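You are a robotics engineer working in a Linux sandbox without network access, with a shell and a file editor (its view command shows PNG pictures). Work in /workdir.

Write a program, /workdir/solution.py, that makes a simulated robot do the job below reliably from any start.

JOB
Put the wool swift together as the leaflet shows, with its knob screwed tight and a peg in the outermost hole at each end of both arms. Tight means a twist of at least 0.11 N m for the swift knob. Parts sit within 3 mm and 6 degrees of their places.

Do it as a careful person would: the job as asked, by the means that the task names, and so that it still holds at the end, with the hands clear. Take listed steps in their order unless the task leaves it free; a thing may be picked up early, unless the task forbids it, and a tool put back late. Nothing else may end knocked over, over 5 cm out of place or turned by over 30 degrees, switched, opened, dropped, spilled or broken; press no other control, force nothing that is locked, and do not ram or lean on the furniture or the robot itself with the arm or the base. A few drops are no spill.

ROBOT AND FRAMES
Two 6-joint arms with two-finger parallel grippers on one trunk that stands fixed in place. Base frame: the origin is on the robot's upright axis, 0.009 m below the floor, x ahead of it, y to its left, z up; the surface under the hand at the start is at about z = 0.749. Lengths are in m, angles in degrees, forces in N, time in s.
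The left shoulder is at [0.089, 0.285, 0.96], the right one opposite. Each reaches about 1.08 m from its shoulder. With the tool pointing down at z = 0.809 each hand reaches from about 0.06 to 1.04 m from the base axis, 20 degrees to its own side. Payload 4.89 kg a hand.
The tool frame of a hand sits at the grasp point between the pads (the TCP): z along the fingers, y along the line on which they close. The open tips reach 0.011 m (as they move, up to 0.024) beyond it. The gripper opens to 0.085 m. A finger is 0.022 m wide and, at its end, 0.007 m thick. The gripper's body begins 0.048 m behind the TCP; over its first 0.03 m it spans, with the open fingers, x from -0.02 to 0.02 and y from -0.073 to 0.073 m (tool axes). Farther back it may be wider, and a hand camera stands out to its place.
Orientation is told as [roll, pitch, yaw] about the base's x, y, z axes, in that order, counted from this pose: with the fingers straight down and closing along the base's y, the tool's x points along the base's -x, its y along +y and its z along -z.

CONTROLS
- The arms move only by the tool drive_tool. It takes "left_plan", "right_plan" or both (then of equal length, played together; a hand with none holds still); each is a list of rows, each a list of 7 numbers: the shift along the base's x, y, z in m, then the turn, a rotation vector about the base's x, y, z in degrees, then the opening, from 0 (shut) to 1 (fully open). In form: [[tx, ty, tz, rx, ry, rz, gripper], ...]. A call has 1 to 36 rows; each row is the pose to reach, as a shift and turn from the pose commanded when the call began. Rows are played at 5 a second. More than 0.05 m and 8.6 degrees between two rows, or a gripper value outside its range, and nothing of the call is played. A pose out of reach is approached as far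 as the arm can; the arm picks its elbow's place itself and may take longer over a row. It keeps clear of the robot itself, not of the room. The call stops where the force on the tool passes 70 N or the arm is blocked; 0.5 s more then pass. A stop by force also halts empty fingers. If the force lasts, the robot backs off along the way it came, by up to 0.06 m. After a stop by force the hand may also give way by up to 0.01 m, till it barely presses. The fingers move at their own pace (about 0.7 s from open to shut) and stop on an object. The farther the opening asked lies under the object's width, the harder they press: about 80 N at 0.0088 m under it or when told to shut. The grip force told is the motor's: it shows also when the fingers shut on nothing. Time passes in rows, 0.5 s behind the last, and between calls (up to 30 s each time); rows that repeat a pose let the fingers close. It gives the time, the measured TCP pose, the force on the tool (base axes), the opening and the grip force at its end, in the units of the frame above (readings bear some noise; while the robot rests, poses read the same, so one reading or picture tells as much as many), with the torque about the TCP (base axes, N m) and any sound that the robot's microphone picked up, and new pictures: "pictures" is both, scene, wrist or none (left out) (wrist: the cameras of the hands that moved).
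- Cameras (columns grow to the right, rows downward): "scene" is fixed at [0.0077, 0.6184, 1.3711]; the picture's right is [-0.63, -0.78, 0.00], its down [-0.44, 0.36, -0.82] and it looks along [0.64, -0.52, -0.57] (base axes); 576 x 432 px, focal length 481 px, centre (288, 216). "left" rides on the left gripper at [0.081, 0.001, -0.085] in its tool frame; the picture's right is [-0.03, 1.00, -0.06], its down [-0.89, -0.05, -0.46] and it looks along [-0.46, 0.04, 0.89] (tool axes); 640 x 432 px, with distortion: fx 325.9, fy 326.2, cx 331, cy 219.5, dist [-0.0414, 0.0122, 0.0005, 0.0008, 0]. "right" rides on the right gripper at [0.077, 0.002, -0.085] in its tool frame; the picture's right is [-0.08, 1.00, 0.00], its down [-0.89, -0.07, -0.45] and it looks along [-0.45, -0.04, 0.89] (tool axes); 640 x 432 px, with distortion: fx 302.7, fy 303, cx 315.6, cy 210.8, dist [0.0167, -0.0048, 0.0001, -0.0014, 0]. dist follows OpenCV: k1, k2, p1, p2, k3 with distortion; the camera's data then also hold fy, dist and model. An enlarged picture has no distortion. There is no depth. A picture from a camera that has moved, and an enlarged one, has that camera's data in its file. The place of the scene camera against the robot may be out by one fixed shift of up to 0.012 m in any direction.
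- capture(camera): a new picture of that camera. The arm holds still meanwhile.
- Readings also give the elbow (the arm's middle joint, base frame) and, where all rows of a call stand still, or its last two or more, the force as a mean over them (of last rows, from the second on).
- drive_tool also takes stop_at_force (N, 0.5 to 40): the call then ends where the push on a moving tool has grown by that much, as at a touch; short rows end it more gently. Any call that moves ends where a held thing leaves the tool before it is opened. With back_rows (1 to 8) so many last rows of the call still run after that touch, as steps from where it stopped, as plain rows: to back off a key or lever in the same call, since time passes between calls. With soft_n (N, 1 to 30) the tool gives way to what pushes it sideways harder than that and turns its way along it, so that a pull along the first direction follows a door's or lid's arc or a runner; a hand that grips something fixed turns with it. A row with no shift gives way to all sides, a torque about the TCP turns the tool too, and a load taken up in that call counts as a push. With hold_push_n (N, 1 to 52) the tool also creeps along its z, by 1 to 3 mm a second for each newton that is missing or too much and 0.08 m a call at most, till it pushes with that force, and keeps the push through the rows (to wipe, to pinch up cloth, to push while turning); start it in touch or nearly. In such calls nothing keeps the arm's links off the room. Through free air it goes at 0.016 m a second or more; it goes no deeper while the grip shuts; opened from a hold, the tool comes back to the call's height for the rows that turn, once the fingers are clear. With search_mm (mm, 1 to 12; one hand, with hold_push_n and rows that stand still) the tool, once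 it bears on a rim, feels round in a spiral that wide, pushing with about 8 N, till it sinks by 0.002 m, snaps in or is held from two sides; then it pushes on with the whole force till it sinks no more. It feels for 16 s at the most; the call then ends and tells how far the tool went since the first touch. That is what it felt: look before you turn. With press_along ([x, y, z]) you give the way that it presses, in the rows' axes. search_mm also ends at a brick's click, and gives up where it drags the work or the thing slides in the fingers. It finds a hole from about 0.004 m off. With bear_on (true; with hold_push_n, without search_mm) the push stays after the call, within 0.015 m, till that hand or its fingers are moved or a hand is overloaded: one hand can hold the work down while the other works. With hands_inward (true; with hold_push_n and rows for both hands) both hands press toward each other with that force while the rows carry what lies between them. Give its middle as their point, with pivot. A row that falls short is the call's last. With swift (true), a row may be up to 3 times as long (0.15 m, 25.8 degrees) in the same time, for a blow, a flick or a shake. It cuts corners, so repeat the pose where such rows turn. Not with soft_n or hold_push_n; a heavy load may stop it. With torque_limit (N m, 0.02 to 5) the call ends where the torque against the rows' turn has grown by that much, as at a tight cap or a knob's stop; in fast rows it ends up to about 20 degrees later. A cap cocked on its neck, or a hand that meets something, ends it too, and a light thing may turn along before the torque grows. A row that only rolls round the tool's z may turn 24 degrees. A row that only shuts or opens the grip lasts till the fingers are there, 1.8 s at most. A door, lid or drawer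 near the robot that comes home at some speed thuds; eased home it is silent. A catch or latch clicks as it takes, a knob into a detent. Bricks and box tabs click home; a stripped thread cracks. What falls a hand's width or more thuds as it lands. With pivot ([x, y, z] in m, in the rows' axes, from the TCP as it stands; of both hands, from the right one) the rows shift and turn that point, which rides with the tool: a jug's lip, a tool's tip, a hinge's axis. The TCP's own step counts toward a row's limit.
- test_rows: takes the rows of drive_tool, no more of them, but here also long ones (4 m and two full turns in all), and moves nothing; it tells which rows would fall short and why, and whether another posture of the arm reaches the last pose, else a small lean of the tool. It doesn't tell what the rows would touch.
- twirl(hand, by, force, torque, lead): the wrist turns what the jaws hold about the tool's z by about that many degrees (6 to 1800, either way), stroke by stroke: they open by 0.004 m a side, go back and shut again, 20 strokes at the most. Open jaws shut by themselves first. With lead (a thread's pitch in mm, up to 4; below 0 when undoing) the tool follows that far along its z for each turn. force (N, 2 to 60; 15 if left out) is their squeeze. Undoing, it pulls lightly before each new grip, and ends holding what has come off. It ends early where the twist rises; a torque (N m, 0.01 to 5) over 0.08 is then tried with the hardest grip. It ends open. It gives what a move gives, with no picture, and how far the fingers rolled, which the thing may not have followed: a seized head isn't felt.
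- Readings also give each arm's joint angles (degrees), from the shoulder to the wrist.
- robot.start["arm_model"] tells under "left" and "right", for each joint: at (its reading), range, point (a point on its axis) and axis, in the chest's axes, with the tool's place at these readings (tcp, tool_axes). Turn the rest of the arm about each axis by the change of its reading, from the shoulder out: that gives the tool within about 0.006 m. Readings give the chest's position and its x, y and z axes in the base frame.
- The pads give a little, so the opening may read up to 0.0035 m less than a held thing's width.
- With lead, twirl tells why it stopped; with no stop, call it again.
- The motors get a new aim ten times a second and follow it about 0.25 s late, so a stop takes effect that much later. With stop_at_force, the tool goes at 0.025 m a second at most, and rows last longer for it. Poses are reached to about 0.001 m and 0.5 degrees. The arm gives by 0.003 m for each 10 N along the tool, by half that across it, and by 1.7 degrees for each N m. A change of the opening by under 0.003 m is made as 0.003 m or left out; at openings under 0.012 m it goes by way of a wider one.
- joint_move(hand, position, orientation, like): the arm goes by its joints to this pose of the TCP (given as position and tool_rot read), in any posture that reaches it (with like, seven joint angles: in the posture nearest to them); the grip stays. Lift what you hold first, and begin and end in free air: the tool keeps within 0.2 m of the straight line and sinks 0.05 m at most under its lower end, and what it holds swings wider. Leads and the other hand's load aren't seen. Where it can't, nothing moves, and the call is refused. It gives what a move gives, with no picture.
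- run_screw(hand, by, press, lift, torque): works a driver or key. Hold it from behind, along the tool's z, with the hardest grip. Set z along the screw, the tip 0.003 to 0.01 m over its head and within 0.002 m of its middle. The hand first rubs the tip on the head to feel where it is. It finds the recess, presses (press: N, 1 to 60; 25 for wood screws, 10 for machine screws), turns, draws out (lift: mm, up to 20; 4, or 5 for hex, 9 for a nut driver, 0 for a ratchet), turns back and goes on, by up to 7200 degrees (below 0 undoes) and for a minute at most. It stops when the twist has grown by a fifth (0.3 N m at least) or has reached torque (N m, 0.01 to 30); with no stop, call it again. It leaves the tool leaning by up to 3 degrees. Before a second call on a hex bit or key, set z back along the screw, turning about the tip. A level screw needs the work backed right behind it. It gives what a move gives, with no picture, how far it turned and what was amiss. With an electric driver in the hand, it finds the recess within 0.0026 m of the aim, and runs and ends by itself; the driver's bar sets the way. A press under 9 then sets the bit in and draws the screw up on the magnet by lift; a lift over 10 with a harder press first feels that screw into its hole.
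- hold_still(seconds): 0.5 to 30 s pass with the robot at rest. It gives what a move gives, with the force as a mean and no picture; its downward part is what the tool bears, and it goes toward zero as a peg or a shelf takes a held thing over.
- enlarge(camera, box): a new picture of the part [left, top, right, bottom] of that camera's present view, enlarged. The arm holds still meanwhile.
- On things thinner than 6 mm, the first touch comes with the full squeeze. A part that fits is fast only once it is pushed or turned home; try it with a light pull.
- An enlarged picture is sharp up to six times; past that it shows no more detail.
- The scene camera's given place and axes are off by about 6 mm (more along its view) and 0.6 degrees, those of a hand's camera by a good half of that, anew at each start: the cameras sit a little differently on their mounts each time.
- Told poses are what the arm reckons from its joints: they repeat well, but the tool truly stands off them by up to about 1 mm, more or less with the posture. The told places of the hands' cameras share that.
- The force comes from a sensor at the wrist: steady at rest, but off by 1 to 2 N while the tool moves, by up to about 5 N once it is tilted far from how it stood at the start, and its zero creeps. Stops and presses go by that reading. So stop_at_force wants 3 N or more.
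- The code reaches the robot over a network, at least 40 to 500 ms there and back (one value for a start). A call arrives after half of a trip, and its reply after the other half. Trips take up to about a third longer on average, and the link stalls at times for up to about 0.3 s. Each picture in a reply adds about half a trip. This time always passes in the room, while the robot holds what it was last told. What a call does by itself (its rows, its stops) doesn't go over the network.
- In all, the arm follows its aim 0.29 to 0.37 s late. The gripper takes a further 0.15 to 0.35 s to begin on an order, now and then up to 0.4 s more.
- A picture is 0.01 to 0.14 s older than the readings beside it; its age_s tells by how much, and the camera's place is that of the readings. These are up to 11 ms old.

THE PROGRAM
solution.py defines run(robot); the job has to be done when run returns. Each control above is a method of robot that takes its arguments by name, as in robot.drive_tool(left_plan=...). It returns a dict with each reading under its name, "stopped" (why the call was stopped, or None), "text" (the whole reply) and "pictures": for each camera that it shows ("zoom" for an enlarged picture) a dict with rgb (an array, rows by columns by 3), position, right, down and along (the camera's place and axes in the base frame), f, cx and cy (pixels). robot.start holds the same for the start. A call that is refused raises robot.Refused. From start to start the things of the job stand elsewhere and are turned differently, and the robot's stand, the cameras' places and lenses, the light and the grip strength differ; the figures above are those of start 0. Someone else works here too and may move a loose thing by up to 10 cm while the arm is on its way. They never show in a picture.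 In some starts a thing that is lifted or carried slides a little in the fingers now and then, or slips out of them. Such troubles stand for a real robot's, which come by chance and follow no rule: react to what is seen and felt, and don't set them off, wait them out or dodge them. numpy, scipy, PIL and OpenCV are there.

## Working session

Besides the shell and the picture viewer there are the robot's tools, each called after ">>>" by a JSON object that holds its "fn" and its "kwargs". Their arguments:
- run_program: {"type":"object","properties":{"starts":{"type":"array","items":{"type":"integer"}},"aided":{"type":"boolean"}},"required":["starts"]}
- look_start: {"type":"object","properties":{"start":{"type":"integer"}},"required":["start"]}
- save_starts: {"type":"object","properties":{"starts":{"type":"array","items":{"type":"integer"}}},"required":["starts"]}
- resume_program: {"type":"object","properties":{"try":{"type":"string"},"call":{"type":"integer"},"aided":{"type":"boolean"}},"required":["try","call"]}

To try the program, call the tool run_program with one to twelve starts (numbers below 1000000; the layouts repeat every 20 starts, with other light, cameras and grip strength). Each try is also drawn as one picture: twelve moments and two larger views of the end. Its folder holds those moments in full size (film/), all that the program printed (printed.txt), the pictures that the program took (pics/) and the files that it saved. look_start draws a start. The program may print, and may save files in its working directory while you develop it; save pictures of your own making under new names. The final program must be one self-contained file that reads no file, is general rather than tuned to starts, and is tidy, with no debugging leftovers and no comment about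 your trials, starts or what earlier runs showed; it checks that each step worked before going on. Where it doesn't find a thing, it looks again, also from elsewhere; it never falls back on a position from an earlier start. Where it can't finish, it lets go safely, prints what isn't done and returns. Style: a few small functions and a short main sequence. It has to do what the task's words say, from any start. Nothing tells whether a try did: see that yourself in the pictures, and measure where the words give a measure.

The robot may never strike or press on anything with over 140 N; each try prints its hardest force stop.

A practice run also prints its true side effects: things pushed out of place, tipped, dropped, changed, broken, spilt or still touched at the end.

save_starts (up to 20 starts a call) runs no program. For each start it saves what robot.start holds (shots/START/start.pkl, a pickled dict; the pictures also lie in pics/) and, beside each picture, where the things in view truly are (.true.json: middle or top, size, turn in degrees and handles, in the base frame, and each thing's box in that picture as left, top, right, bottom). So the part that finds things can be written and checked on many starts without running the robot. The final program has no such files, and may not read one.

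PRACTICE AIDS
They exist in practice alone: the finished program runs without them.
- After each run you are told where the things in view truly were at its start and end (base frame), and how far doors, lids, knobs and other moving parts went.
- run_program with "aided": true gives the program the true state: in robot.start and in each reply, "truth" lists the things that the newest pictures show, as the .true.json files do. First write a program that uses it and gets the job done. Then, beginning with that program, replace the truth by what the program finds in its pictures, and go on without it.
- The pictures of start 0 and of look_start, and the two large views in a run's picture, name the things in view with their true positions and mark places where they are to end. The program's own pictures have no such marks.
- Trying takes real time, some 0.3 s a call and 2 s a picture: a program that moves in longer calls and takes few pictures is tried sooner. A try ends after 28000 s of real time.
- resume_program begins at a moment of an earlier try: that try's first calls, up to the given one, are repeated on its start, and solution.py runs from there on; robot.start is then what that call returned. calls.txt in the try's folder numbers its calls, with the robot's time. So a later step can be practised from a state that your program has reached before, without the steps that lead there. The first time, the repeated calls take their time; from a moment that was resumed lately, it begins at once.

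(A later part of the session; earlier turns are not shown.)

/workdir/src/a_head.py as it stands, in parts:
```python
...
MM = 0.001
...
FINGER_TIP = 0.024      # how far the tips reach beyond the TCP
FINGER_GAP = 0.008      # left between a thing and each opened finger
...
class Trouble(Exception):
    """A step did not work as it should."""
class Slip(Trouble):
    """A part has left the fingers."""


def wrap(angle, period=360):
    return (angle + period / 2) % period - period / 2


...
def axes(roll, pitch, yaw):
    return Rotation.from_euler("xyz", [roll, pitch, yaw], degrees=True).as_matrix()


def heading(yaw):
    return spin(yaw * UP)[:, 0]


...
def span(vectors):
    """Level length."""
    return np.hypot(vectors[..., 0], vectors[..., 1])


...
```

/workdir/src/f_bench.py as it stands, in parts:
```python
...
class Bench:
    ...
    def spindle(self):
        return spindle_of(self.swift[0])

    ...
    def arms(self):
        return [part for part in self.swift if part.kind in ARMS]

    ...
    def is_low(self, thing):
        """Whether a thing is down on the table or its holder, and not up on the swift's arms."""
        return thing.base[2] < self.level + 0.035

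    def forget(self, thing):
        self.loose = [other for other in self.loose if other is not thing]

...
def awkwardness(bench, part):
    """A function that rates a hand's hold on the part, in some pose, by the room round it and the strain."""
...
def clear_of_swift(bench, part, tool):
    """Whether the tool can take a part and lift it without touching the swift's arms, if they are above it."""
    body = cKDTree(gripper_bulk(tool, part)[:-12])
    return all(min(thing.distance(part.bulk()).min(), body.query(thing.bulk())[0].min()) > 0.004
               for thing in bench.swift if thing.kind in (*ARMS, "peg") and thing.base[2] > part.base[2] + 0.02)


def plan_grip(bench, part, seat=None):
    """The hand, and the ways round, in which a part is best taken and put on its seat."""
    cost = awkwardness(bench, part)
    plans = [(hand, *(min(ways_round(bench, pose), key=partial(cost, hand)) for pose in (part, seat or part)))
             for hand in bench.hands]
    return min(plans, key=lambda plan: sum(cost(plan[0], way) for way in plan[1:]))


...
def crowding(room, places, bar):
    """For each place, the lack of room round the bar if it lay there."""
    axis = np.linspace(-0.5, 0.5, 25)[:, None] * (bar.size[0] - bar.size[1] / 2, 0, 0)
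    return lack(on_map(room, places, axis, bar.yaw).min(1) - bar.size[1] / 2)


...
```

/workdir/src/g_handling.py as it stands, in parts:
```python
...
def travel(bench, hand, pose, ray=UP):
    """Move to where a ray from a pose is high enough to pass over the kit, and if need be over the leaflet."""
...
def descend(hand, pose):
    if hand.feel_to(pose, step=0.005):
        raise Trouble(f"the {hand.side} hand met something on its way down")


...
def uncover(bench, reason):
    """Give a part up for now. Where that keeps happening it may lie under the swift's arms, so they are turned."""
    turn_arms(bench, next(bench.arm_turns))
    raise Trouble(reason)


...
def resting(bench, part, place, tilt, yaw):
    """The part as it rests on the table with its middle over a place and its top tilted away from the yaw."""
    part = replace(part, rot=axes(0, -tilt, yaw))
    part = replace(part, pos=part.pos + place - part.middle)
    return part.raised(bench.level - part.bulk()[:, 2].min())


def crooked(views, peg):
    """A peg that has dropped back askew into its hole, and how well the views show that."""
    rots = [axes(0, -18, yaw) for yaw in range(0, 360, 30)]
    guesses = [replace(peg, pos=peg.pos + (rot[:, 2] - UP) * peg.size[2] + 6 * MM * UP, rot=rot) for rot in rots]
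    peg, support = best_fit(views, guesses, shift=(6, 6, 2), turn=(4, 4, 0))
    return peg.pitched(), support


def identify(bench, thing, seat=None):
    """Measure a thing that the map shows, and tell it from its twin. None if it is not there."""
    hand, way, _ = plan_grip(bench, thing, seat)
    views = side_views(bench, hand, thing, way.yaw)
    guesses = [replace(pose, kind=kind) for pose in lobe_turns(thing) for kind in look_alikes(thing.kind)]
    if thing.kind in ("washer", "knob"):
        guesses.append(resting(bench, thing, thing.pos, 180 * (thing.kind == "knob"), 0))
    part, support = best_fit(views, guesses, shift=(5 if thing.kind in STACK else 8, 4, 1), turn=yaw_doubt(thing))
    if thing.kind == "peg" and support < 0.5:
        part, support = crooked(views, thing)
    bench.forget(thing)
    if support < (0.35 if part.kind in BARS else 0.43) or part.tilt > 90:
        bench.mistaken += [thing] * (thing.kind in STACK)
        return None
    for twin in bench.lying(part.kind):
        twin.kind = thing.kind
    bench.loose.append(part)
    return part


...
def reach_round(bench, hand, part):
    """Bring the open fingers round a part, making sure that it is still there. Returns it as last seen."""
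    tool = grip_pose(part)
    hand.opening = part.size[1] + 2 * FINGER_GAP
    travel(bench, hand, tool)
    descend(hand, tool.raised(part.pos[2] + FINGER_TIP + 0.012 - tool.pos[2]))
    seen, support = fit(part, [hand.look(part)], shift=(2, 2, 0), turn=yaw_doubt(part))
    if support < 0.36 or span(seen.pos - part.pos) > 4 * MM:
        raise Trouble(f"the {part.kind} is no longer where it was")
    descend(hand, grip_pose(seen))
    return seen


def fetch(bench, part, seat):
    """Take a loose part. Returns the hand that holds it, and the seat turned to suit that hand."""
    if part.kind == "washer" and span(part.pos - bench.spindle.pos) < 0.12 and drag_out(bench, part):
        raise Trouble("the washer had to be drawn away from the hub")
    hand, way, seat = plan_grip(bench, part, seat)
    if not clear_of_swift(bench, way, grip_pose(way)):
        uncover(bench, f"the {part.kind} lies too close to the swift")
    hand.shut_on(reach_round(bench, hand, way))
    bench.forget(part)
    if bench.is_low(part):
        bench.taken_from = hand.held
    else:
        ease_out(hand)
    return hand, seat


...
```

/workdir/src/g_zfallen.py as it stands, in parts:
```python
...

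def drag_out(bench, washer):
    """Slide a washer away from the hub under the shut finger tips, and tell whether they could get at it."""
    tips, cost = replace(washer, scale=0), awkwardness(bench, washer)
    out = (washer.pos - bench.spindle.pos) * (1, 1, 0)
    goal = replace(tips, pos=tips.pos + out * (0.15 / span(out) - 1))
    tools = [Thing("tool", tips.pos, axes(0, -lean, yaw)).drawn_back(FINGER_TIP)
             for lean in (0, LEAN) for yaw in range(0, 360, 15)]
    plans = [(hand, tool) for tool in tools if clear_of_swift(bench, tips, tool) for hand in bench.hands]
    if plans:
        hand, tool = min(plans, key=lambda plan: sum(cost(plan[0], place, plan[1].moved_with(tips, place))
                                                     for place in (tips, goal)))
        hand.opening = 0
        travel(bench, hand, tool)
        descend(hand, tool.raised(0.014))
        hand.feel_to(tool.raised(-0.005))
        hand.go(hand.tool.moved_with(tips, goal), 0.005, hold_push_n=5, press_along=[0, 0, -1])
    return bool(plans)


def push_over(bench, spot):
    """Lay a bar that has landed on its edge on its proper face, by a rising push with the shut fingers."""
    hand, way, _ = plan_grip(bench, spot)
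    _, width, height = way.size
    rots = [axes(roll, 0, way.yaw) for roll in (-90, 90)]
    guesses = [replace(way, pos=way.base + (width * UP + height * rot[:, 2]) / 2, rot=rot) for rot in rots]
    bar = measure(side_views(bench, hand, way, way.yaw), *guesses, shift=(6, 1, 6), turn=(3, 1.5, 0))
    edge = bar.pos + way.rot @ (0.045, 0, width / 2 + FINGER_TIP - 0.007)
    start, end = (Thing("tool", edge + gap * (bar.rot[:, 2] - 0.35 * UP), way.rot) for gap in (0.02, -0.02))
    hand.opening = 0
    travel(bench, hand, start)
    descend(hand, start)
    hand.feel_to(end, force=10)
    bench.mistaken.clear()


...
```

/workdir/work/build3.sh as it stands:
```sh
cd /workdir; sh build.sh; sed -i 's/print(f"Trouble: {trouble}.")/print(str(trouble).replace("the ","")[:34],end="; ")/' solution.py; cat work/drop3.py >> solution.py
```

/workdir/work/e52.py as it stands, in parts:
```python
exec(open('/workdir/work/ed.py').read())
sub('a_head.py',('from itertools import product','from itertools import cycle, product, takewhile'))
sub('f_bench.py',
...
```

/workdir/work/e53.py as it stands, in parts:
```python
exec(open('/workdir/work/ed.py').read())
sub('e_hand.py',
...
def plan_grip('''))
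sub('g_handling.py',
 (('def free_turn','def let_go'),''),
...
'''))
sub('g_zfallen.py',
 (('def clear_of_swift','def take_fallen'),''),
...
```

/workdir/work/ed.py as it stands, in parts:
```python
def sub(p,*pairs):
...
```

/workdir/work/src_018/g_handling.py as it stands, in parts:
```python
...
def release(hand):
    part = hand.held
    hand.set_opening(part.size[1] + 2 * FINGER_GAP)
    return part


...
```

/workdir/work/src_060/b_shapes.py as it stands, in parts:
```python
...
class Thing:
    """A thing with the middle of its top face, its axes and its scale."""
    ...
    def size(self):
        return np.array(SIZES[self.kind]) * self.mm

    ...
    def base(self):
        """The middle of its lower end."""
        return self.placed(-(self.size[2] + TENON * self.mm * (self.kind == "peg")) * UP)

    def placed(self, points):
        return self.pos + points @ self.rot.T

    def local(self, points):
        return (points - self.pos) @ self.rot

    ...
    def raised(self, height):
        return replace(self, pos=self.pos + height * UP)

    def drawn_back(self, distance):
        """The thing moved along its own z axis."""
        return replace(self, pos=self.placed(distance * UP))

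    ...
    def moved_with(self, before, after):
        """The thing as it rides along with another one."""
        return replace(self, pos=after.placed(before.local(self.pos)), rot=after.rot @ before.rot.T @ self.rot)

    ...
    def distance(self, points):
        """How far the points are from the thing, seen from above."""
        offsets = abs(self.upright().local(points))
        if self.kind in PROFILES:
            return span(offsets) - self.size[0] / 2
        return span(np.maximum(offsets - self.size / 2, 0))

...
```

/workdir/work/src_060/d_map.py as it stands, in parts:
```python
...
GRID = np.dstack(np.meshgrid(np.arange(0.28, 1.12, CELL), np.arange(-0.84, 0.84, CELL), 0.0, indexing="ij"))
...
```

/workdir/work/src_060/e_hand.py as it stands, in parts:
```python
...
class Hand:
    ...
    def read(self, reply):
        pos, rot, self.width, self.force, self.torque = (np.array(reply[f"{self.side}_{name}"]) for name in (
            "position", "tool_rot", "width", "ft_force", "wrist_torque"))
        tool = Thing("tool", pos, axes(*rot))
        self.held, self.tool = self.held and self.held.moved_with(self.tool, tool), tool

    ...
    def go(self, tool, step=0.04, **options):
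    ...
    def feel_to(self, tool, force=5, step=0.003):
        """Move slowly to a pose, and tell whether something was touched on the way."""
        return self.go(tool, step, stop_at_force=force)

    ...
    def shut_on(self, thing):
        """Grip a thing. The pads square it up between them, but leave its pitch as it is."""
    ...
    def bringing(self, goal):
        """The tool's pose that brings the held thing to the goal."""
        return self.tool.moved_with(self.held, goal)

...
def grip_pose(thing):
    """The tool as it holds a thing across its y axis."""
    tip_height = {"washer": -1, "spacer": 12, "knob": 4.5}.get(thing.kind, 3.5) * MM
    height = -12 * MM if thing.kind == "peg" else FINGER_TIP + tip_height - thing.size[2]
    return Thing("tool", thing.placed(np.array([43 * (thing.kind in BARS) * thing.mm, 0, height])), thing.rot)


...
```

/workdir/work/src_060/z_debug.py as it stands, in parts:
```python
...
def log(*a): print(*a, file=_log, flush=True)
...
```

```bash
cd /workdir && cat src/b_shapes.py; cat work/drop3.py; cat src/z_debug.py; cat work/brief.py
```

```text
# ---------------------------------------------------------------- shapes

@dataclass(eq=False)
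class Thing:
    """A thing with the middle of its top face, its axes and its scale."""
    kind: str
    pos: np.ndarray
    rot: np.ndarray
    scale: float = 1.0

    @property
    def mm(self):
        return self.scale * MM

    @property
    def size(self):
        return np.array(SIZES[self.kind]) * self.mm

    @property
    def yaw(self):
        return bearing(self.rot[:, 0])

    @property
    def tilt(self):
        return np.degrees(np.arctan2(span(self.rot[:, 2]), self.rot[2, 2]))

    @property
    def middle(self):
        return (self.pos + self.base) / 2

    @property
    def base(self):
        """The middle of its lower end."""
        return self.placed(-(self.size[2] + TENON * self.mm * (self.kind == "peg")) * UP)

    def placed(self, points):
        return self.pos + points @ self.rot.T

    def local(self, points):
        return (points - self.pos) @ self.rot

    def turned(self, angle):
        return replace(self, rot=spin(angle * UP) @ self.rot)

    def raised(self, height):
        return replace(self, pos=self.pos + height * UP)

    def drawn_back(self, distance):
        """The thing moved along its own z axis."""
        return replace(self, pos=self.placed(distance * UP))

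    def standing_at(self, z):
        return self.raised(z - self.base[2])

    def upright(self):
        return replace(self, rot=spin(self.yaw * UP))

    def pitched(self):
        """A round thing, turned about its own axis till its y axis is level."""
        return replace(self, rot=axes(0, -self.tilt, bearing(-self.rot[:, 2])))

    def beside(self, kind, x=0, z=0):
        """Another thing of the kit, so many mm along and above this one."""
        return replace(self, kind=kind, pos=self.placed(np.array([x, 0, z]) * self.mm))

    def moved_with(self, before, after):
        """The thing as it rides along with another one."""
        return replace(self, pos=after.placed(before.local(self.pos)), rot=after.rot @ before.rot.T @ self.rot)

    def changed(self, by):
        """The thing shifted (mm) and turned (degrees) in its own axes and scaled (%) by seven numbers."""
        return Thing(self.kind, self.placed(by[:3] * MM), self.rot @ spin(by[3:6]), self.scale + by[6] / 100)

    def distance(self, points):
        """How far the points are from the thing, seen from above."""
        offsets = abs(self.upright().local(points))
        if self.kind in PROFILES:
            return span(offsets) - self.size[0] / 2
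        return span(np.maximum(offsets - self.size / 2, 0))

    def bulk(self):
        """Points that fill the thing."""
        points = box_points(self.size * (-0.5, -0.5, -1), self.size * (0.5, 0.5, 0))
        return self.placed(points[span(points) < self.size[0] / 2 + 3 * MM])


def line(a, b, count):
    """An edge as short strokes, each a pair of points."""
    steps = (np.arange(count)[:, None, None] + np.array([[0.5], [0.51]])) / count
    return np.array(a) + steps * np.subtract(b, a)


def ring(radius, z, count=48, lobes=0.0):
    angle = (np.arange(count)[:, None] + np.array([0, 0.01])) * 2 * np.pi / count
    radius = radius * (1 - lobes * np.sin(4 * angle) ** 2)
    return np.stack([radius * np.cos(angle), radius * np.sin(angle), np.full_like(angle, z)], -1)


def round_shape(kind, eye):
    """The edges of a round thing as seen from the eye, and a test for being inside it."""
    corners, rims, walls = PROFILES[kind]
    radii, depths = np.transpose(corners)
    lobes = 0.095 * (kind == "knob")
    edges = [ring(radii[rim], -depths[rim], lobes=lobes * (radii[rim] == radii.max())) for rim in rims]
    if kind in ("spacer", "washer"):
        edges.append(ring(BORE + (1.15 if kind == "washer" else 0.85), 0, 24))
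    for wall, side in product(walls, (-1, 1)):
        graze = np.degrees(np.arccos(min(1, radii[wall] / span(eye))))
        flank = radii[wall] * heading(bearing(eye) + side * graze)
        count = int(4 * np.sqrt(depths[wall + 1] - depths[wall]))
        edges.append(line(flank - depths[wall] * UP, flank - depths[wall + 1] * UP, count))
    return np.concatenate(edges), lambda p: span(p) < np.interp(-p[..., 2], depths, radii * (1 - lobes), 0, 0)


def bar_shape(kind, _eye):
    """The edges of the notched middle of a bar, and a test for being inside it."""
    _, width, height = SIZES[kind]
    half, end = width / 2, 90
    notched, plain = (0, -height) if kind in ("spindle foot", "lower arm") else (-height, 0)
    edges = [] if kind == "spindle foot" else [ring(BORE, max(plain, -height / 2), 40)]
    for y in (-half, half):
        edges += [line((-end, y, plain), (end, y, plain), 48),
                  line((-end, y, notched), (-half, y, notched), 20),
                  line((half, y, notched), (end, y, notched), 20),
                  line((-half, y, -height / 2), (half, y, -height / 2), 12),
                  line((y, -half, notched), (y, half, notched), 16)]

    def inside(p):
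        notch = (abs(p[..., 0]) < half) & (abs(p[..., 2] - notched) < height / 2)
        return (abs(p[..., 1]) < half) & (abs(p[..., 2] + height / 2) < height / 2) & ~notch
    return np.concatenate(edges), inside


def hole_shape(kind, _eye):
    """The edges round a peg's hole in an arm or in the peg block."""
    end, half, _ = np.divide(SIZES[kind], 2)
    edges = [ring(BORE, 0)] + [line((end, -half, 0), (end, half, 0), 16)] * kind.endswith("end")
    edges += [line((-end, y, 0), (end, y, 0), 16) for y in (-half, half)]
    return np.concatenate(edges), lambda p: p[..., 2] < 0


SHAPES = {**dict.fromkeys(PROFILES, round_shape), **dict.fromkeys(BARS, bar_shape),
          **dict.fromkeys(("arm end", "inner hole", "block end"), hole_shape)}

# practice only: open the fingers at a random moment while a washer is carried, to exercise the recovery
_left, _due = {3: 1, 6: 2}, []
_fetch0 = fetch
def fetch(bench, part, seat):
    r = _fetch0(bench, part, seat); _due.clear()
    if part.kind == "washer" and _left.get(len(bench.swift)):
        _left[len(bench.swift)] -= 1
        _due[:] = [r[0].reply["time_s"] + np.random.default_rng(int(r[0].reply["time_s"] * 10)).uniform(4, 12), bench]
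    return r
_drive0 = Hand.drive
def _dropping(self, rows, **kw):
    out = _drive0(self, rows, **kw)
    if self.held and _due and self.reply["time_s"] > _due[0]:
        bench = _due[1]; _due.clear(); at = self.held.pos - bench.spindle.pos; self.release()
        r = self.robot.drive_tool(**{self.side + "_plan": [[0, 0, 0.03, 0, 0, 0, 0.57]] * 8}, pictures="both"); self.read(r)
        w = [(round(1000 * float(span(t["centre"] - bench.spindle.pos))), round(1000 * (t["foot_top_z"][0] - bench.level)), t["tilt"]) for t in r.get("truth") or [] if t["name"] == "swift washer"]
        print("(drop %d at call %d from r%d h%d -> r,z,tilt %s)" % (len(bench.swift), self.robot.calls, 1000 * span(at), 1000 * at[2], w)); log("DROP")
        raise Slip("slip")
    return out
Hand.drive = _dropping
_add0, _tested = add_part, set()
def add_part(bench):
    if len(bench.swift) not in _tested:
        _tested.add(len(bench.swift)); hand, seat, _ = plan_grip(bench, next_seat(bench)); log("== empty", seat.kind + str(len(bench.swift)), hand.side)
        for yaw in (seat.yaw, hand.easy_yaw(seat.pos) + 60):
            best_fit(side_views(bench, hand, seat, yaw), lobe_turns(seat), shift=(3, 3, 2), turn=yaw_doubt(seat))
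    _add0(bench)


# ================================================================ development only
import pickle, time, traceback
np.set_printoptions(precision=4, suppress=True, linewidth=200)
_log = open("log.txt", "w"); _rec = {"fits": [], "surveys": []}
def log(*a): print(*a, file=_log, flush=True)
def _meta(v): return ({k: x for k, x in v.picture.items() if k != "rgb"}, v.mount.copy(), len(v.rgb))
def _t(t): return (t.kind, t.pos.copy(), t.rot.copy(), t.scale)
_fit = fit
def fit(thing, views, *a, **kw):
    kw.update(zip(("shift", "turn", "scale"), a))
    t, q = _fit(thing, views, **kw)
    log("  FIT %d %s n=%d q=%.2f" % (len(_rec["fits"]), thing.kind, len(views), q), t.pos, "d", np.round(thing.local(t.pos) * 1000, 1),
        "r", np.round(Rotation.from_matrix(thing.rot.T @ t.rot).as_rotvec(degrees=True), 1), "yaw %.1f s %.3f" % (t.yaw, t.scale))
    _rec["fits"].append((_t(thing), [_meta(v) for v in views], kw, _t(t), q, traceback.extract_stack()[-2].name))
    return t, q
_drive = Hand.drive
def _logged_drive(self, rows, **kw):
    try: return _drive(self, rows, **kw)
    finally:
        r = self.reply
        log("%4d %6.1f %s n=%d" % (self.robot.calls, r["time_s"], self.side[0], len(rows)), self.tool.pos, r[self.side + "_tool_rot"], "w%.1f" % (self.width * 1000), "F", self.force, "Tz", self.torque[2],
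            {k: v for k, v in kw.items() if k != "pivot"} or "", (r["stopped"] or "")[:110])
Hand.drive = _logged_drive
_read = Hand.read
def _kept_read(self, reply): self.reply = reply; _read(self, reply)
Hand.read = _kept_read
_map_init = TableMap.__init__
def _kept_map(self, views, z, *a): _rec["surveys"].append(([_meta(v) for v in views], z)); _map_init(self, views, z, *a)
TableMap.__init__ = _kept_map
_find = TableMap.find
def _logged_find(self, kind, *a):
    t = _find(self, kind, *a); log("  MAP", kind, t.pos, "yaw %.0f" % t.yaw); return t
TableMap.find = _logged_find
_calibrate = calibrate
def calibrate(hand, hole):
    p = _calibrate(hand, hole); log("CAL", hand.side, hand.mount, p.pos, p.scale); return p
class _Counted:
    def __init__(self, robot): self.r, self.calls, self.start, self.Refused = robot, 0, robot.start, robot.Refused
    def __getattr__(self, name):
        def call(**kw):
            self.calls += 1
            r = getattr(self.r, name)(**kw)
            for t in r.get("truth") or []:
                line = (t["name"], t["centre"], t["yaw"], t["tilt"], t["foot_top_z"])
                if str(line) not in _truths: _truths.add(str(line)); log("      TRUTH", *line)
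            for k in r:
                if "sound" in k or "heard" in k: log("   SOUND", r[k]); print(self.calls, "sound", r[k])
            return r
        return call
_truths = set()
def _traced(name):
    f = globals()[name]
    def g(bench, *a, **kw):
        log("==", name, *[getattr(x, "kind", getattr(x, "side", x)) for x in a], "call", bench.hands[0].robot.calls)
        if name in ("add_part", "set_peg", "straighten_arms"):
            _rec.setdefault("states", {})[bench.hands[0].robot.calls] = (name, bench.level, bench.scale, [h.mount.copy() for h in bench.hands], [_t(t) for t in bench.swift], [_t(t) for t in bench.loose])
        try: return f(bench, *a, **kw)
        except Trouble as t: log("!! TROUBLE in", name, t); raise
    globals()[name] = g
for _n in "turn_arms salvage survey locate fetch set_down put tighten inspect check_pegs set_peg add_part let_go set_up_foot stand_up take_fallen tip_over put_in_block find_fallen".split():
    if _n in globals(): _traced(_n)
_run = run
def run(robot):
    t0 = time.time(); robot = _Counted(robot)
    try: _run(robot)
    except Exception as e: print("CRASH", repr(e)[:300], [(f.name, f.lineno) for f in traceback.extract_tb(e.__traceback__)][1:]); log(traceback.format_exc())
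    finally:
        pickle.dump(_rec, open("rec.pkl", "wb")); print("calls", robot.calls, "real %.0f s" % (time.time() - t0), "cpu %.0f" % time.process_time())
"""brief.py RUN [from-call [to-call]] : compact log (best of consecutive fits, steps, stops)"""
import sys,re
run=sys.argv[1]; lo=int(sys.argv[2]) if len(sys.argv)>2 else 0; hi=int(sys.argv[3]) if len(sys.argv)>3 else 1e9
pat=sys.argv[4] if len(sys.argv)>4 else ''
call=0;t=0;grp=[];out=[]
def flush():
    global grp
    if grp:
        b=max(grp,key=lambda m:float(m[4])); 
        out.append("  %d t%.0f #%s %s q%s [%s] d[%s] y%s"%(call,t,b[1],b[2],b[4],' '.join(b[5].split()),' '.join(b[6].split()),b[8]))
    grp=[]
for l in open('/workdir/runs/%s/log.txt'%run):
    m=re.match(r"\s+FIT (\d+) (.*) n=(\d) q=(\S+) \[(.*?)\] d \[(.*?)\] r \[(.*?)\] yaw (\S+)",l)
    ok=lo<=call<=hi
    if m:
        if ok:
            if grp and grp[0][2]!=m[2]: flush()
            grp.append(m)
        continue
    flush()
    m=re.match(r"\s*(\d+)\s+([\d.]+) [lr] n=",l)
    if m:
        call=int(m[1]);t=float(m[2])
        if ok and 'stopped' in l: out.append(' '.join(l.split())[:75]+' STOP')
    elif ok and not re.match("== (fetch|let_go|put) ",l): out.append(l.rstrip()[:110])
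flush()
print('\n'.join(o for o in out if re.search(pat,o)))
```

```bash
cd /workdir && ls runs | tail -14; cat runs/069_start183/printed.txt | cut -c1-1500; grep -n "TROUBLE\|DROP" runs/069_start183/log.txt | head -40
```

```text
068_start183
068_start184
068_start185
068_start186
069_start175
069_start176
069_start177
069_start178
069_start179
069_start180
069_start183
069_start184
069_start185
069_start186
(drop 3 at call 210 from r0 h34 -> r,z,tilt [])
Trouble: slip.
(drop 6 at call 316 from r73 h61 -> r,z,tilt [(108, 0, 0)])
Trouble: slip.
washer does not sit in its place; washer had to be drawn away from h; washer is no longer where it was; right hand met something on its wa; right hand met something on its wa; right hand met something on its wa; right hand met something on its wa; right hand met something on its wa; right hand met something on its wa; right hand met something on its wa; right hand met something on its wa; right hand met something on its wa; Not done:
- fit the washer
- fit the knob
- tighten the knob
- set all four pegs
calls 730 real 1213 s cpu 94
239:DROP
240:!! TROUBLE in put slip
396:DROP
405:!! TROUBLE in inspect the washer does not sit in its place
406:!! TROUBLE in add_part the washer does not sit in its place
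443:!! TROUBLE in fetch the washer had to be drawn away from the hub
444:!! TROUBLE in add_part the washer had to be drawn away from the hub
480:!! TROUBLE in fetch the washer is no longer where it was
481:!! TROUBLE in add_part the washer is no longer where it was
516:!! TROUBLE in fetch the right hand met something on its way down
517:!! TROUBLE in add_part the right hand met something on its way down
551:!! TROUBLE in fetch the right hand met something on its way down
552:!! TROUBLE in add_part the right hand met something on its way down
586:!! TROUBLE in fetch the right hand met something on its way down
587:!! TROUBLE in add_part the right hand met something on its way down
621:!! TROUBLE in fetch the right hand met something on its way down
622:!! TROUBLE in add_part the right hand met something on its way down
656:!! TROUBLE in fetch the right hand met something on its way down
657:!! TROUBLE in add_part the right hand met something on its way down
691:!! TROUBLE in fetch the right hand met something on its way down
692:!! TROUBLE in add_part the right hand met something on its way down
726:!! TROUBLE in fetch the right hand met something on its way down
727:!! TROUBLE in add_part the right hand met something on its way down
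761:!! TROUBLE in fetch the right hand met something on its way down
762:!! TROUBLE in add_part the right hand met something on its way down
796:!! TROUBLE in fetch the right hand met something on its way down
797:!! TROUBLE in add_part the right hand met something on its way down
```

```bash
cd /workdir && sed -n 405,517p runs/069_start183/log.txt | cut -c1-190 | grep -v "^ *[0-9]* .* n=[0-9]* .*1\.14" | tail -75; ls runs/069_start183/pics | tail -3; cat work/sheet.py
```

```text
== locate washer washer call 355
 356  594.0 r n=14 [ 0.6127 -0.1526  0.9052] [0.3, 0.2, -59.3] w48.4 F [-0.8 -0.4  0.3] Tz 0.03  
 358  595.9 r n=5 [ 0.7296 -0.084   0.9054] [-0.3, -0.1, -59.2] w48.4 F [-0.5 -0.7  0.2] Tz 0.01  
  FIT 96 washer n=2 q=0.13 [ 0.6688 -0.1016  0.7649] d [ 3.9  6.4 -0.3] r [0. 0. 0.] yaw 0.7 s 0.995
  FIT 97 washer n=2 q=0.78 [ 0.6662 -0.1071  0.7496] d [1.3 0.9 0.3] r [0. 0. 0.] yaw 0.0 s 0.995
== fetch washer washer call 359
 360  599.0 r n=8 [ 0.6667 -0.0934  0.9069] [0.2, -34.8, -90.0] w0.0 F [-0.2  1.1 -0.1] Tz 0.02  
 361  605.0 r n=26 [ 0.6652 -0.0936  0.7826] [0.1, -34.8, -90.0] w0.0 F [-0.4  0.8  0.3] Tz 0.07 {'stop_at_force': 5} 
 362  606.6 r n=8 [ 0.6668 -0.0933  0.7754] [0.2, -35.3, -90.0] w0.0 F [-0.3  0.5  1. ] Tz 0.02 {'stop_at_force': 5} stopped in row 6 (right hand): the force on the tool changed by as much a
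      TRUTH swift washer [0.687, -0.072, 0.746] -178.0 0 [0.744, 0.749]
 363  609.4 r n=10 [ 0.6883 -0.058   0.7754] [0.3, -35.3, -90.1] w0.0 F [-0.7 -0.3  4.4] Tz 0.07 {'hold_push_n': 5, 'press_along': [0, 0, -1]} 
!! TROUBLE in fetch the washer had to be drawn away from the hub
!! TROUBLE in add_part the washer had to be drawn away from the hub
== let_go call 363
 364  610.9 l n=4 [0.42   0.5993 1.0804] [0.0, -0.2, 0.1] w47.6 F [0.  0.  0.4] Tz -0.02  
 365  612.4 r n=4 [ 0.6883 -0.058   0.7754] [0.3, -35.3, -90.1] w0.0 F [-0.9 -0.1  4.4] Tz 0.1  
== survey -0.04 call 365
 366  615.5 r n=12 [ 0.688  -0.0583  1.0283] [0.2, -35.2, -90.0] w0.0 F [-0.7  0.4 -0.8] Tz 0.07  
 367  619.7 r n=17 [ 0.4205 -0.6001  1.0803] [-0.5, -0.1, 0.0] w0.0 F [-0.9 -0.1  0.3] Tz 0.0  
 372  626.6 l n=6 [0.6201 0.1103 1.1398] [-0.3, 0.1, 0.0] w47.6 F [-0.5  0.2  0.2] Tz -0.01  
 374  628.5 l n=5 [0.7599 0.11   1.1399] [0.4, -13.9, 0.0] w47.6 F [-1.   0.   0.7] Tz -0.02  
 380  635.6 l n=9 [0.4201 0.6    1.08  ] [0.1, 0.0, 0.1] w47.6 F [ 0.5 -0.2  0.2] Tz -0.01  
 381  637.3 r n=5 [ 0.46   -0.4898  1.1395] [0.1, 6.0, 0.1] w0.0 F [-1.  -1.   0.9] Tz 0.0  
 383  640.0 r n=9 [ 0.4596 -0.1903  1.1399] [0.1, 6.0, 0.1] w0.0 F [-0.4 -1.2  0.2] Tz -0.04  
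 385  642.1 r n=6 [ 0.6203 -0.1899  1.1396] [0.1, -0.1, 0.1] w0.0 F [-0.3 -0.2  0.2] Tz 0.0  
 391  648.4 r n=5 [ 0.6194 -0.4898  1.1395] [-0.1, -0.3, -0.1] w0.0 F [-0.5  0.2  0.4] Tz 0.0  
 393  650.6 r n=7 [ 0.4202 -0.5998  1.0805] [-0.1, 0.0, 0.0] w0.0 F [-0.6 -0.2  0.2] Tz -0.01  
  MAP lower arm [ 0.6086 -0.198   0.8179] yaw 36
  MAP peg block [ 0.802  -0.2639  0.7672] yaw 87
  MAP washer [ 0.685  -0.074   0.7493] yaw -0
  MAP knob [0.7871 0.216  0.7662] yaw 3
== add_part call 393
== locate washer washer call 393
 394  658.4 r n=15 [ 0.6455 -0.1302  0.9056] [0.2, 0.1, -45.2] w0.0 F [-1.2 -0.6  0.8] Tz 0.02  
 396  660.2 r n=5 [ 0.7413 -0.0353  0.906 ] [0.1, 0.1, -45.2] w0.0 F [-0.9 -0.2  0.9] Tz 0.01  
  FIT 98 washer n=2 q=0.09 [ 0.681  -0.0722  0.765 ] d [-4.   1.7 -0.2] r [0. 0. 0.] yaw -0.3 s 0.995
  FIT 99 washer n=2 q=0.94 [ 0.6879 -0.0716  0.7497] d [2.9 2.4 0.4] r [0. 0. 0.] yaw 0.0 s 0.995
== fetch washer washer call 397
 398  662.2 r n=3 [ 0.6878 -0.0717  0.9053] [0.0, -0.2, -45.2] w48.4 F [-0.4  0.   0.6] Tz 0.01  
      TRUTH swift washer [0.701, -0.166, 0.746] -180.0 0 [0.744, 0.749]
 399  667.9 r n=25 [ 0.6884 -0.0715  0.7859] [0.0, -0.2, -45.2] w48.4 F [-0.9 -0.3  1. ] Tz 0.02 {'stop_at_force': 5} 
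  FIT 100 washer n=1 q=0.02 [ 0.6867 -0.0723  0.7497] d [-0.4 -1.3  0. ] r [0. 0. 0.] yaw -45.0 s 0.995
!! TROUBLE in fetch the washer is no longer where it was
!! TROUBLE in add_part the washer is no longer where it was
== let_go call 400
 401  669.7 l n=4 [0.4201 0.6001 1.08  ] [0.1, 0.1, 0.1] w47.6 F [-0.5  0.2  0.1] Tz -0.01  
 402  671.2 r n=4 [ 0.6884 -0.0715  0.7859] [0.0, -0.2, -45.2] w48.4 F [-0.8  0.   0.8] Tz 0.02  
== survey 0.02 call 402
 403  674.1 r n=11 [ 0.688  -0.0716  1.0305] [-0.4, 0.1, -45.2] w48.4 F [-1.   0.6  0.2] Tz 0.0  
 404  678.1 r n=16 [ 0.4199 -0.6002  1.0799] [0.0, 0.0, -0.1] w48.4 F [-0.4  0.1  0.8] Tz 0.01  
 407  682.5 l n=9 [0.4599 0.1694 1.1393] [-0.2, 6.0, -0.4] w47.6 F [-0.5  0.5 -0.2] Tz -0.02  
 409  684.6 l n=6 [0.6201 0.1704 1.1397] [-0.1, 0.2, 0.3] w47.6 F [-0.6  0.6  0.5] Tz -0.01  
 415  691.0 l n=5 [0.6203 0.4704 1.1396] [-0.2, 0.2, -0.3] w47.6 F [ 0.4 -0.1  0.3] Tz -0.03  
 417  693.5 l n=8 [0.42   0.5991 1.0799] [0.1, -0.1, 0.2] w47.6 F [0.4 0.4 0.4] Tz -0.02  
 418  695.4 r n=6 [ 0.4597 -0.4295  1.1398] [0.1, 6.1, 0.2] w48.4 F [-0.5 -0.7  0.6] Tz 0.0  
 422  700.0 r n=5 [ 0.6197 -0.13    1.1391] [0.1, 0.0, -0.2] w48.4 F [-1.3 -0.1  0.3] Tz 0.04  
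 426  704.5 r n=9 [ 0.7601 -0.4295  1.1399] [-0.1, -14.3, 0.4] w48.4 F [-0.1  1.1  0. ] Tz 0.01  
 428  706.3 r n=5 [ 0.6195 -0.4301  1.1397] [0.0, 0.2, 0.0] w48.4 F [-0.2  0.3  0.9] Tz 0.0  
 430  708.8 r n=8 [ 0.4203 -0.5998  1.0806] [0.1, 0.1, 0.0] w48.4 F [-0.3  0.1  0.6] Tz 0.01  
  MAP lower arm [ 0.6084 -0.1994  0.8179] yaw 125
  MAP peg block [ 0.802  -0.2599  0.7672] yaw 86
  MAP washer [ 0.699  -0.166   0.7493] yaw 0
  MAP knob [0.7871 0.216  0.7662] yaw 1
== add_part call 430
== locate washer washer call 430
      TRUTH wool ball [1.029, -0.462, 0.773] -3.0 0 [0.744, 0.803]
 431  716.9 r n=17 [ 0.7608 -0.1363  0.9048] [-0.1, 0.1, 105.2] w48.4 F [-0.7 -0.5  0.4] Tz 0.03  
 433  718.8 r n=5 [ 0.6301 -0.1725  0.9062] [0.1, 0.0, 105.1] w48.4 F [-0.3  0.4  0.2] Tz 0.02  
  FIT 101 washer n=2 q=0.09 [ 0.7065 -0.1689  0.7653] d [ 7.4 -3.   0.1] r [0. 0. 0.] yaw 0.3 s 0.995
  FIT 102 washer n=2 q=0.94 [ 0.7011 -0.1664  0.7488] d [ 2.1 -0.4 -0.5] r [0. 0. 0.] yaw 0.0 s 0.995
== fetch washer washer call 434
 435  722.2 r n=9 [ 0.7134 -0.173   0.9054] [-0.3, -35.2, 150.3] w0.0 F [-1.2 -1.7  1.6] Tz -0.17  
 436  725.8 r n=26 [ 0.7138 -0.1732  0.8436] [-0.2, -34.9, 150.2] w0.0 F [-1.4 -1.5  1.9] Tz -0.19 {'stop_at_force': 5} stopped in row 15 (right hand): the force on the tool changed by as mu
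!! TROUBLE in fetch the right hand met something on its way down
!! TROUBLE in add_part the right hand met something on its way down
775_zoom.png
778_zoom.json
778_zoom.png
import sys,glob,os,json,numpy as np,cv2
from PIL import Image
run,a,b=sys.argv[1],int(sys.argv[2]),int(sys.argv[3]); step=int(sys.argv[4]) if len(sys.argv)>4 else 1
fs=sorted(glob.glob('/workdir/runs/%s/pics/*.png'%run),key=lambda f:int(os.path.basename(f).split('_')[0]))
fs=[f for f in fs if a<=int(os.path.basename(f).split('_')[0])<=b][::step]
C=int(os.environ.get('C',8)); W=int(os.environ.get('W',200)); H=W*27//40
ims=[]
for f in fs:
    im=cv2.resize(np.array(Image.open(f).convert('RGB')),(W,H),interpolation=cv2.INTER_AREA); cv2.putText(im,os.path.basename(f)[:-4].split('_')[0],(2,12),0,0.45,(255,255,0),1); ims.append(im)
while len(ims)%C: ims.append(ims[0]*0)
Image.fromarray(np.vstack([np.hstack(ims[i:i+C]) for i in range(0,len(ims),C)])).save('/workdir/work/o.png'); print(len(fs))
```

```bash
cd /workdir && cp -r src work/src_069 && python - <<'E'
exec(open('work/ed.py').read())
sub('a_head.py', ('''    """A part has left the fingers."""
''','''    """A part has left the fingers."""


class Snag(Trouble):
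    """Something is in the hand's way."""
'''))
sub('g_handling.py',
 ('raise Trouble(f"the {hand.side} hand met something on its way down")','raise Snag(f"the {hand.side} hand met something on its way down")'),
 ('''    tool = grip_pose(part)
    hand.opening = part.size[1] + 2 * FINGER_GAP
''','''    tool = grip_pose(part)
    if not clear_of_swift(bench, part, tool):
        raise Snag(f"the {part.kind} lies too close to the swift")
    hand.opening = part.size[1] + 2 * FINGER_GAP
'''),
 (('    if part.kind == "washer" and span(part.pos - bench.spindle.pos) < 0.12','    bench.forget(part)\n    if bench.is_low'),
 '''    hand, way, seat = plan_grip(bench, part, seat)
    try:
        hand.shut_on(reach_round(bench, hand, way))
    except Snag as snag:
        if not drag_clear(bench, part):
            uncover(bench, snag)
        raise
'''),
 ('''        guesses.append(resting(bench, thing, thing.pos, 180 * (thing.kind == "knob"), 0))
''','''        guesses += [resting(bench, thing, thing.pos, 180 * (thing.kind == "knob"), 0), *on_arms(bench, thing)]
'''),
 ('''def crooked(views, peg):''','''def on_arms(bench, part):
    """The poses near its place on the map in which a part may have landed on the swift's arms."""
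    return [replace(part, pos=arm.placed(np.array([arm.local(part.pos)[0] + shift, 0, part.size[2]])))
            for arm in bench.arms if arm.distance(part.pos) < 0.02 for shift in (-0.016, 0, 0.016)]


def crooked(views, peg):'''))
sub('g_zfallen.py', (('def drag_out(bench, washer):','def push_over'),'''def way_out(bench, part):
    """The short shift along the table that gives a part most room."""
    others = [thing.distance(GRID) for thing in bench.loose + bench.swift if thing is not part]
    room = np.min([bench.room, bench.map.inland, *others], 0)
    return min((length * heading(yaw) for length in (0.03, 0.07) for yaw in range(0, 360, 15)),
               key=lambda shift: crowding(room, part.pos + np.outer((0.3, 0.6, 1), shift), part).sum())


def drag_clear(bench, part):
    """Slide a part on the table into the open under the shut finger tips, and tell whether they could get at it."""
    tips = replace(part, pos=np.append(grip_pose(part).pos[:2], part.pos[2]), scale=0)
    goal, cost = replace(tips, pos=tips.pos + way_out(bench, part)), awkwardness(bench, part)
    tools = [Thing("tool", tips.pos, axes(0, -lean, yaw)).drawn_back(FINGER_TIP)
             for lean in (0, LEAN) for yaw in range(0, 360, 15)]
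    plans = [(hand, tool) for tool in tools if clear_of_swift(bench, tips, tool) for hand in bench.hands]
    if not plans or part.base[2] > bench.level + 4 * MM:
        return False
    hand, tool = min(plans, key=lambda plan: sum(cost(plan[0], place, plan[1].moved_with(tips, place))
                                                 for place in (tips, goal)))
    travel(bench, hand, tool)
    hand.opening = 0
    reached = not hand.feel_to(tool.raised(0.014), step=0.005) and hand.feel_to(tool.raised(-0.005))
    if reached:
        hand.go(hand.tool.moved_with(tips, goal), 0.005, hold_push_n=5, press_along=[0, 0, -1])
    return reached


'''))
E
cat > work/drop4.py <<'E'

# practice only: rehearse dragging each kind of part, and washers that land round the hub
_faked = set()
_reach0 = reach_round
def reach_round(bench, hand, part):
    r = _reach0(bench, hand, part)
    if part.kind in ("cross foot", "upper arm", "spacer", "knob") and part.kind not in _faked and bench.is_low(part):
        _faked.add(part.kind)
        if _rng.random() < 0.5: raise Snag("fake " + part.kind)
    return r
_drag0 = drag_clear
def drag_clear(bench, part):
    log("== drag", part.kind, way_out(bench, part)); r = _drag0(bench, part); print("[drag %s %s c%d]" % (part.kind, r, bench.hands[0].robot.calls), end=" "); return r
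_left, _rng = {3: 1, 6: 2}, None
_fetch0 = fetch
def fetch(bench, part, seat):
    global _rng
    _rng = _rng or np.random.default_rng(int(bench.level * 1e7))
    r = _fetch0(bench, part, seat)
    if part.kind == "washer" and _left.get(len(bench.swift)):
        _left[len(bench.swift)] -= 1; self = r[0]
        goal = replace(r[1], pos=r[1].pos + _rng.uniform(0.045, 0.11) * heading(_rng.uniform(0, 360)))
        travel(bench, self, self.bringing(goal)); at = self.held.pos - bench.spindle.pos; self.release()
        r = self.robot.drive_tool(**{self.side + "_plan": [[0, 0, 0.03, 0, 0, 0, 0.57]] * 8}, pictures="both"); self.read(r)
        w = [(round(1000 * float(span(t["centre"] - bench.spindle.pos))), round(1000 * (t["foot_top_z"][0] - bench.level)), t["tilt"]) for t in r.get("truth") or [] if t["name"] == "swift washer"]
        print("(drop %d c%d -> r,z,tilt %s)" % (len(bench.swift), self.robot.calls, w)); log("DROP")
        raise Trouble("drop")
    return r
def tighten(bench): raise SystemError("stack done")
E
sed 's/drop3/drop4/' work/build3.sh > work/build4.sh; sh work/build4.sh; python work/names.py
```

```text
1698 solution.py
undefined set()
unused set() {'_', '_eye', 'at'}
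long [1642, 1643, 1651, 1686, 1690, 1696, 1698, 1711, 1722, 1723]
```

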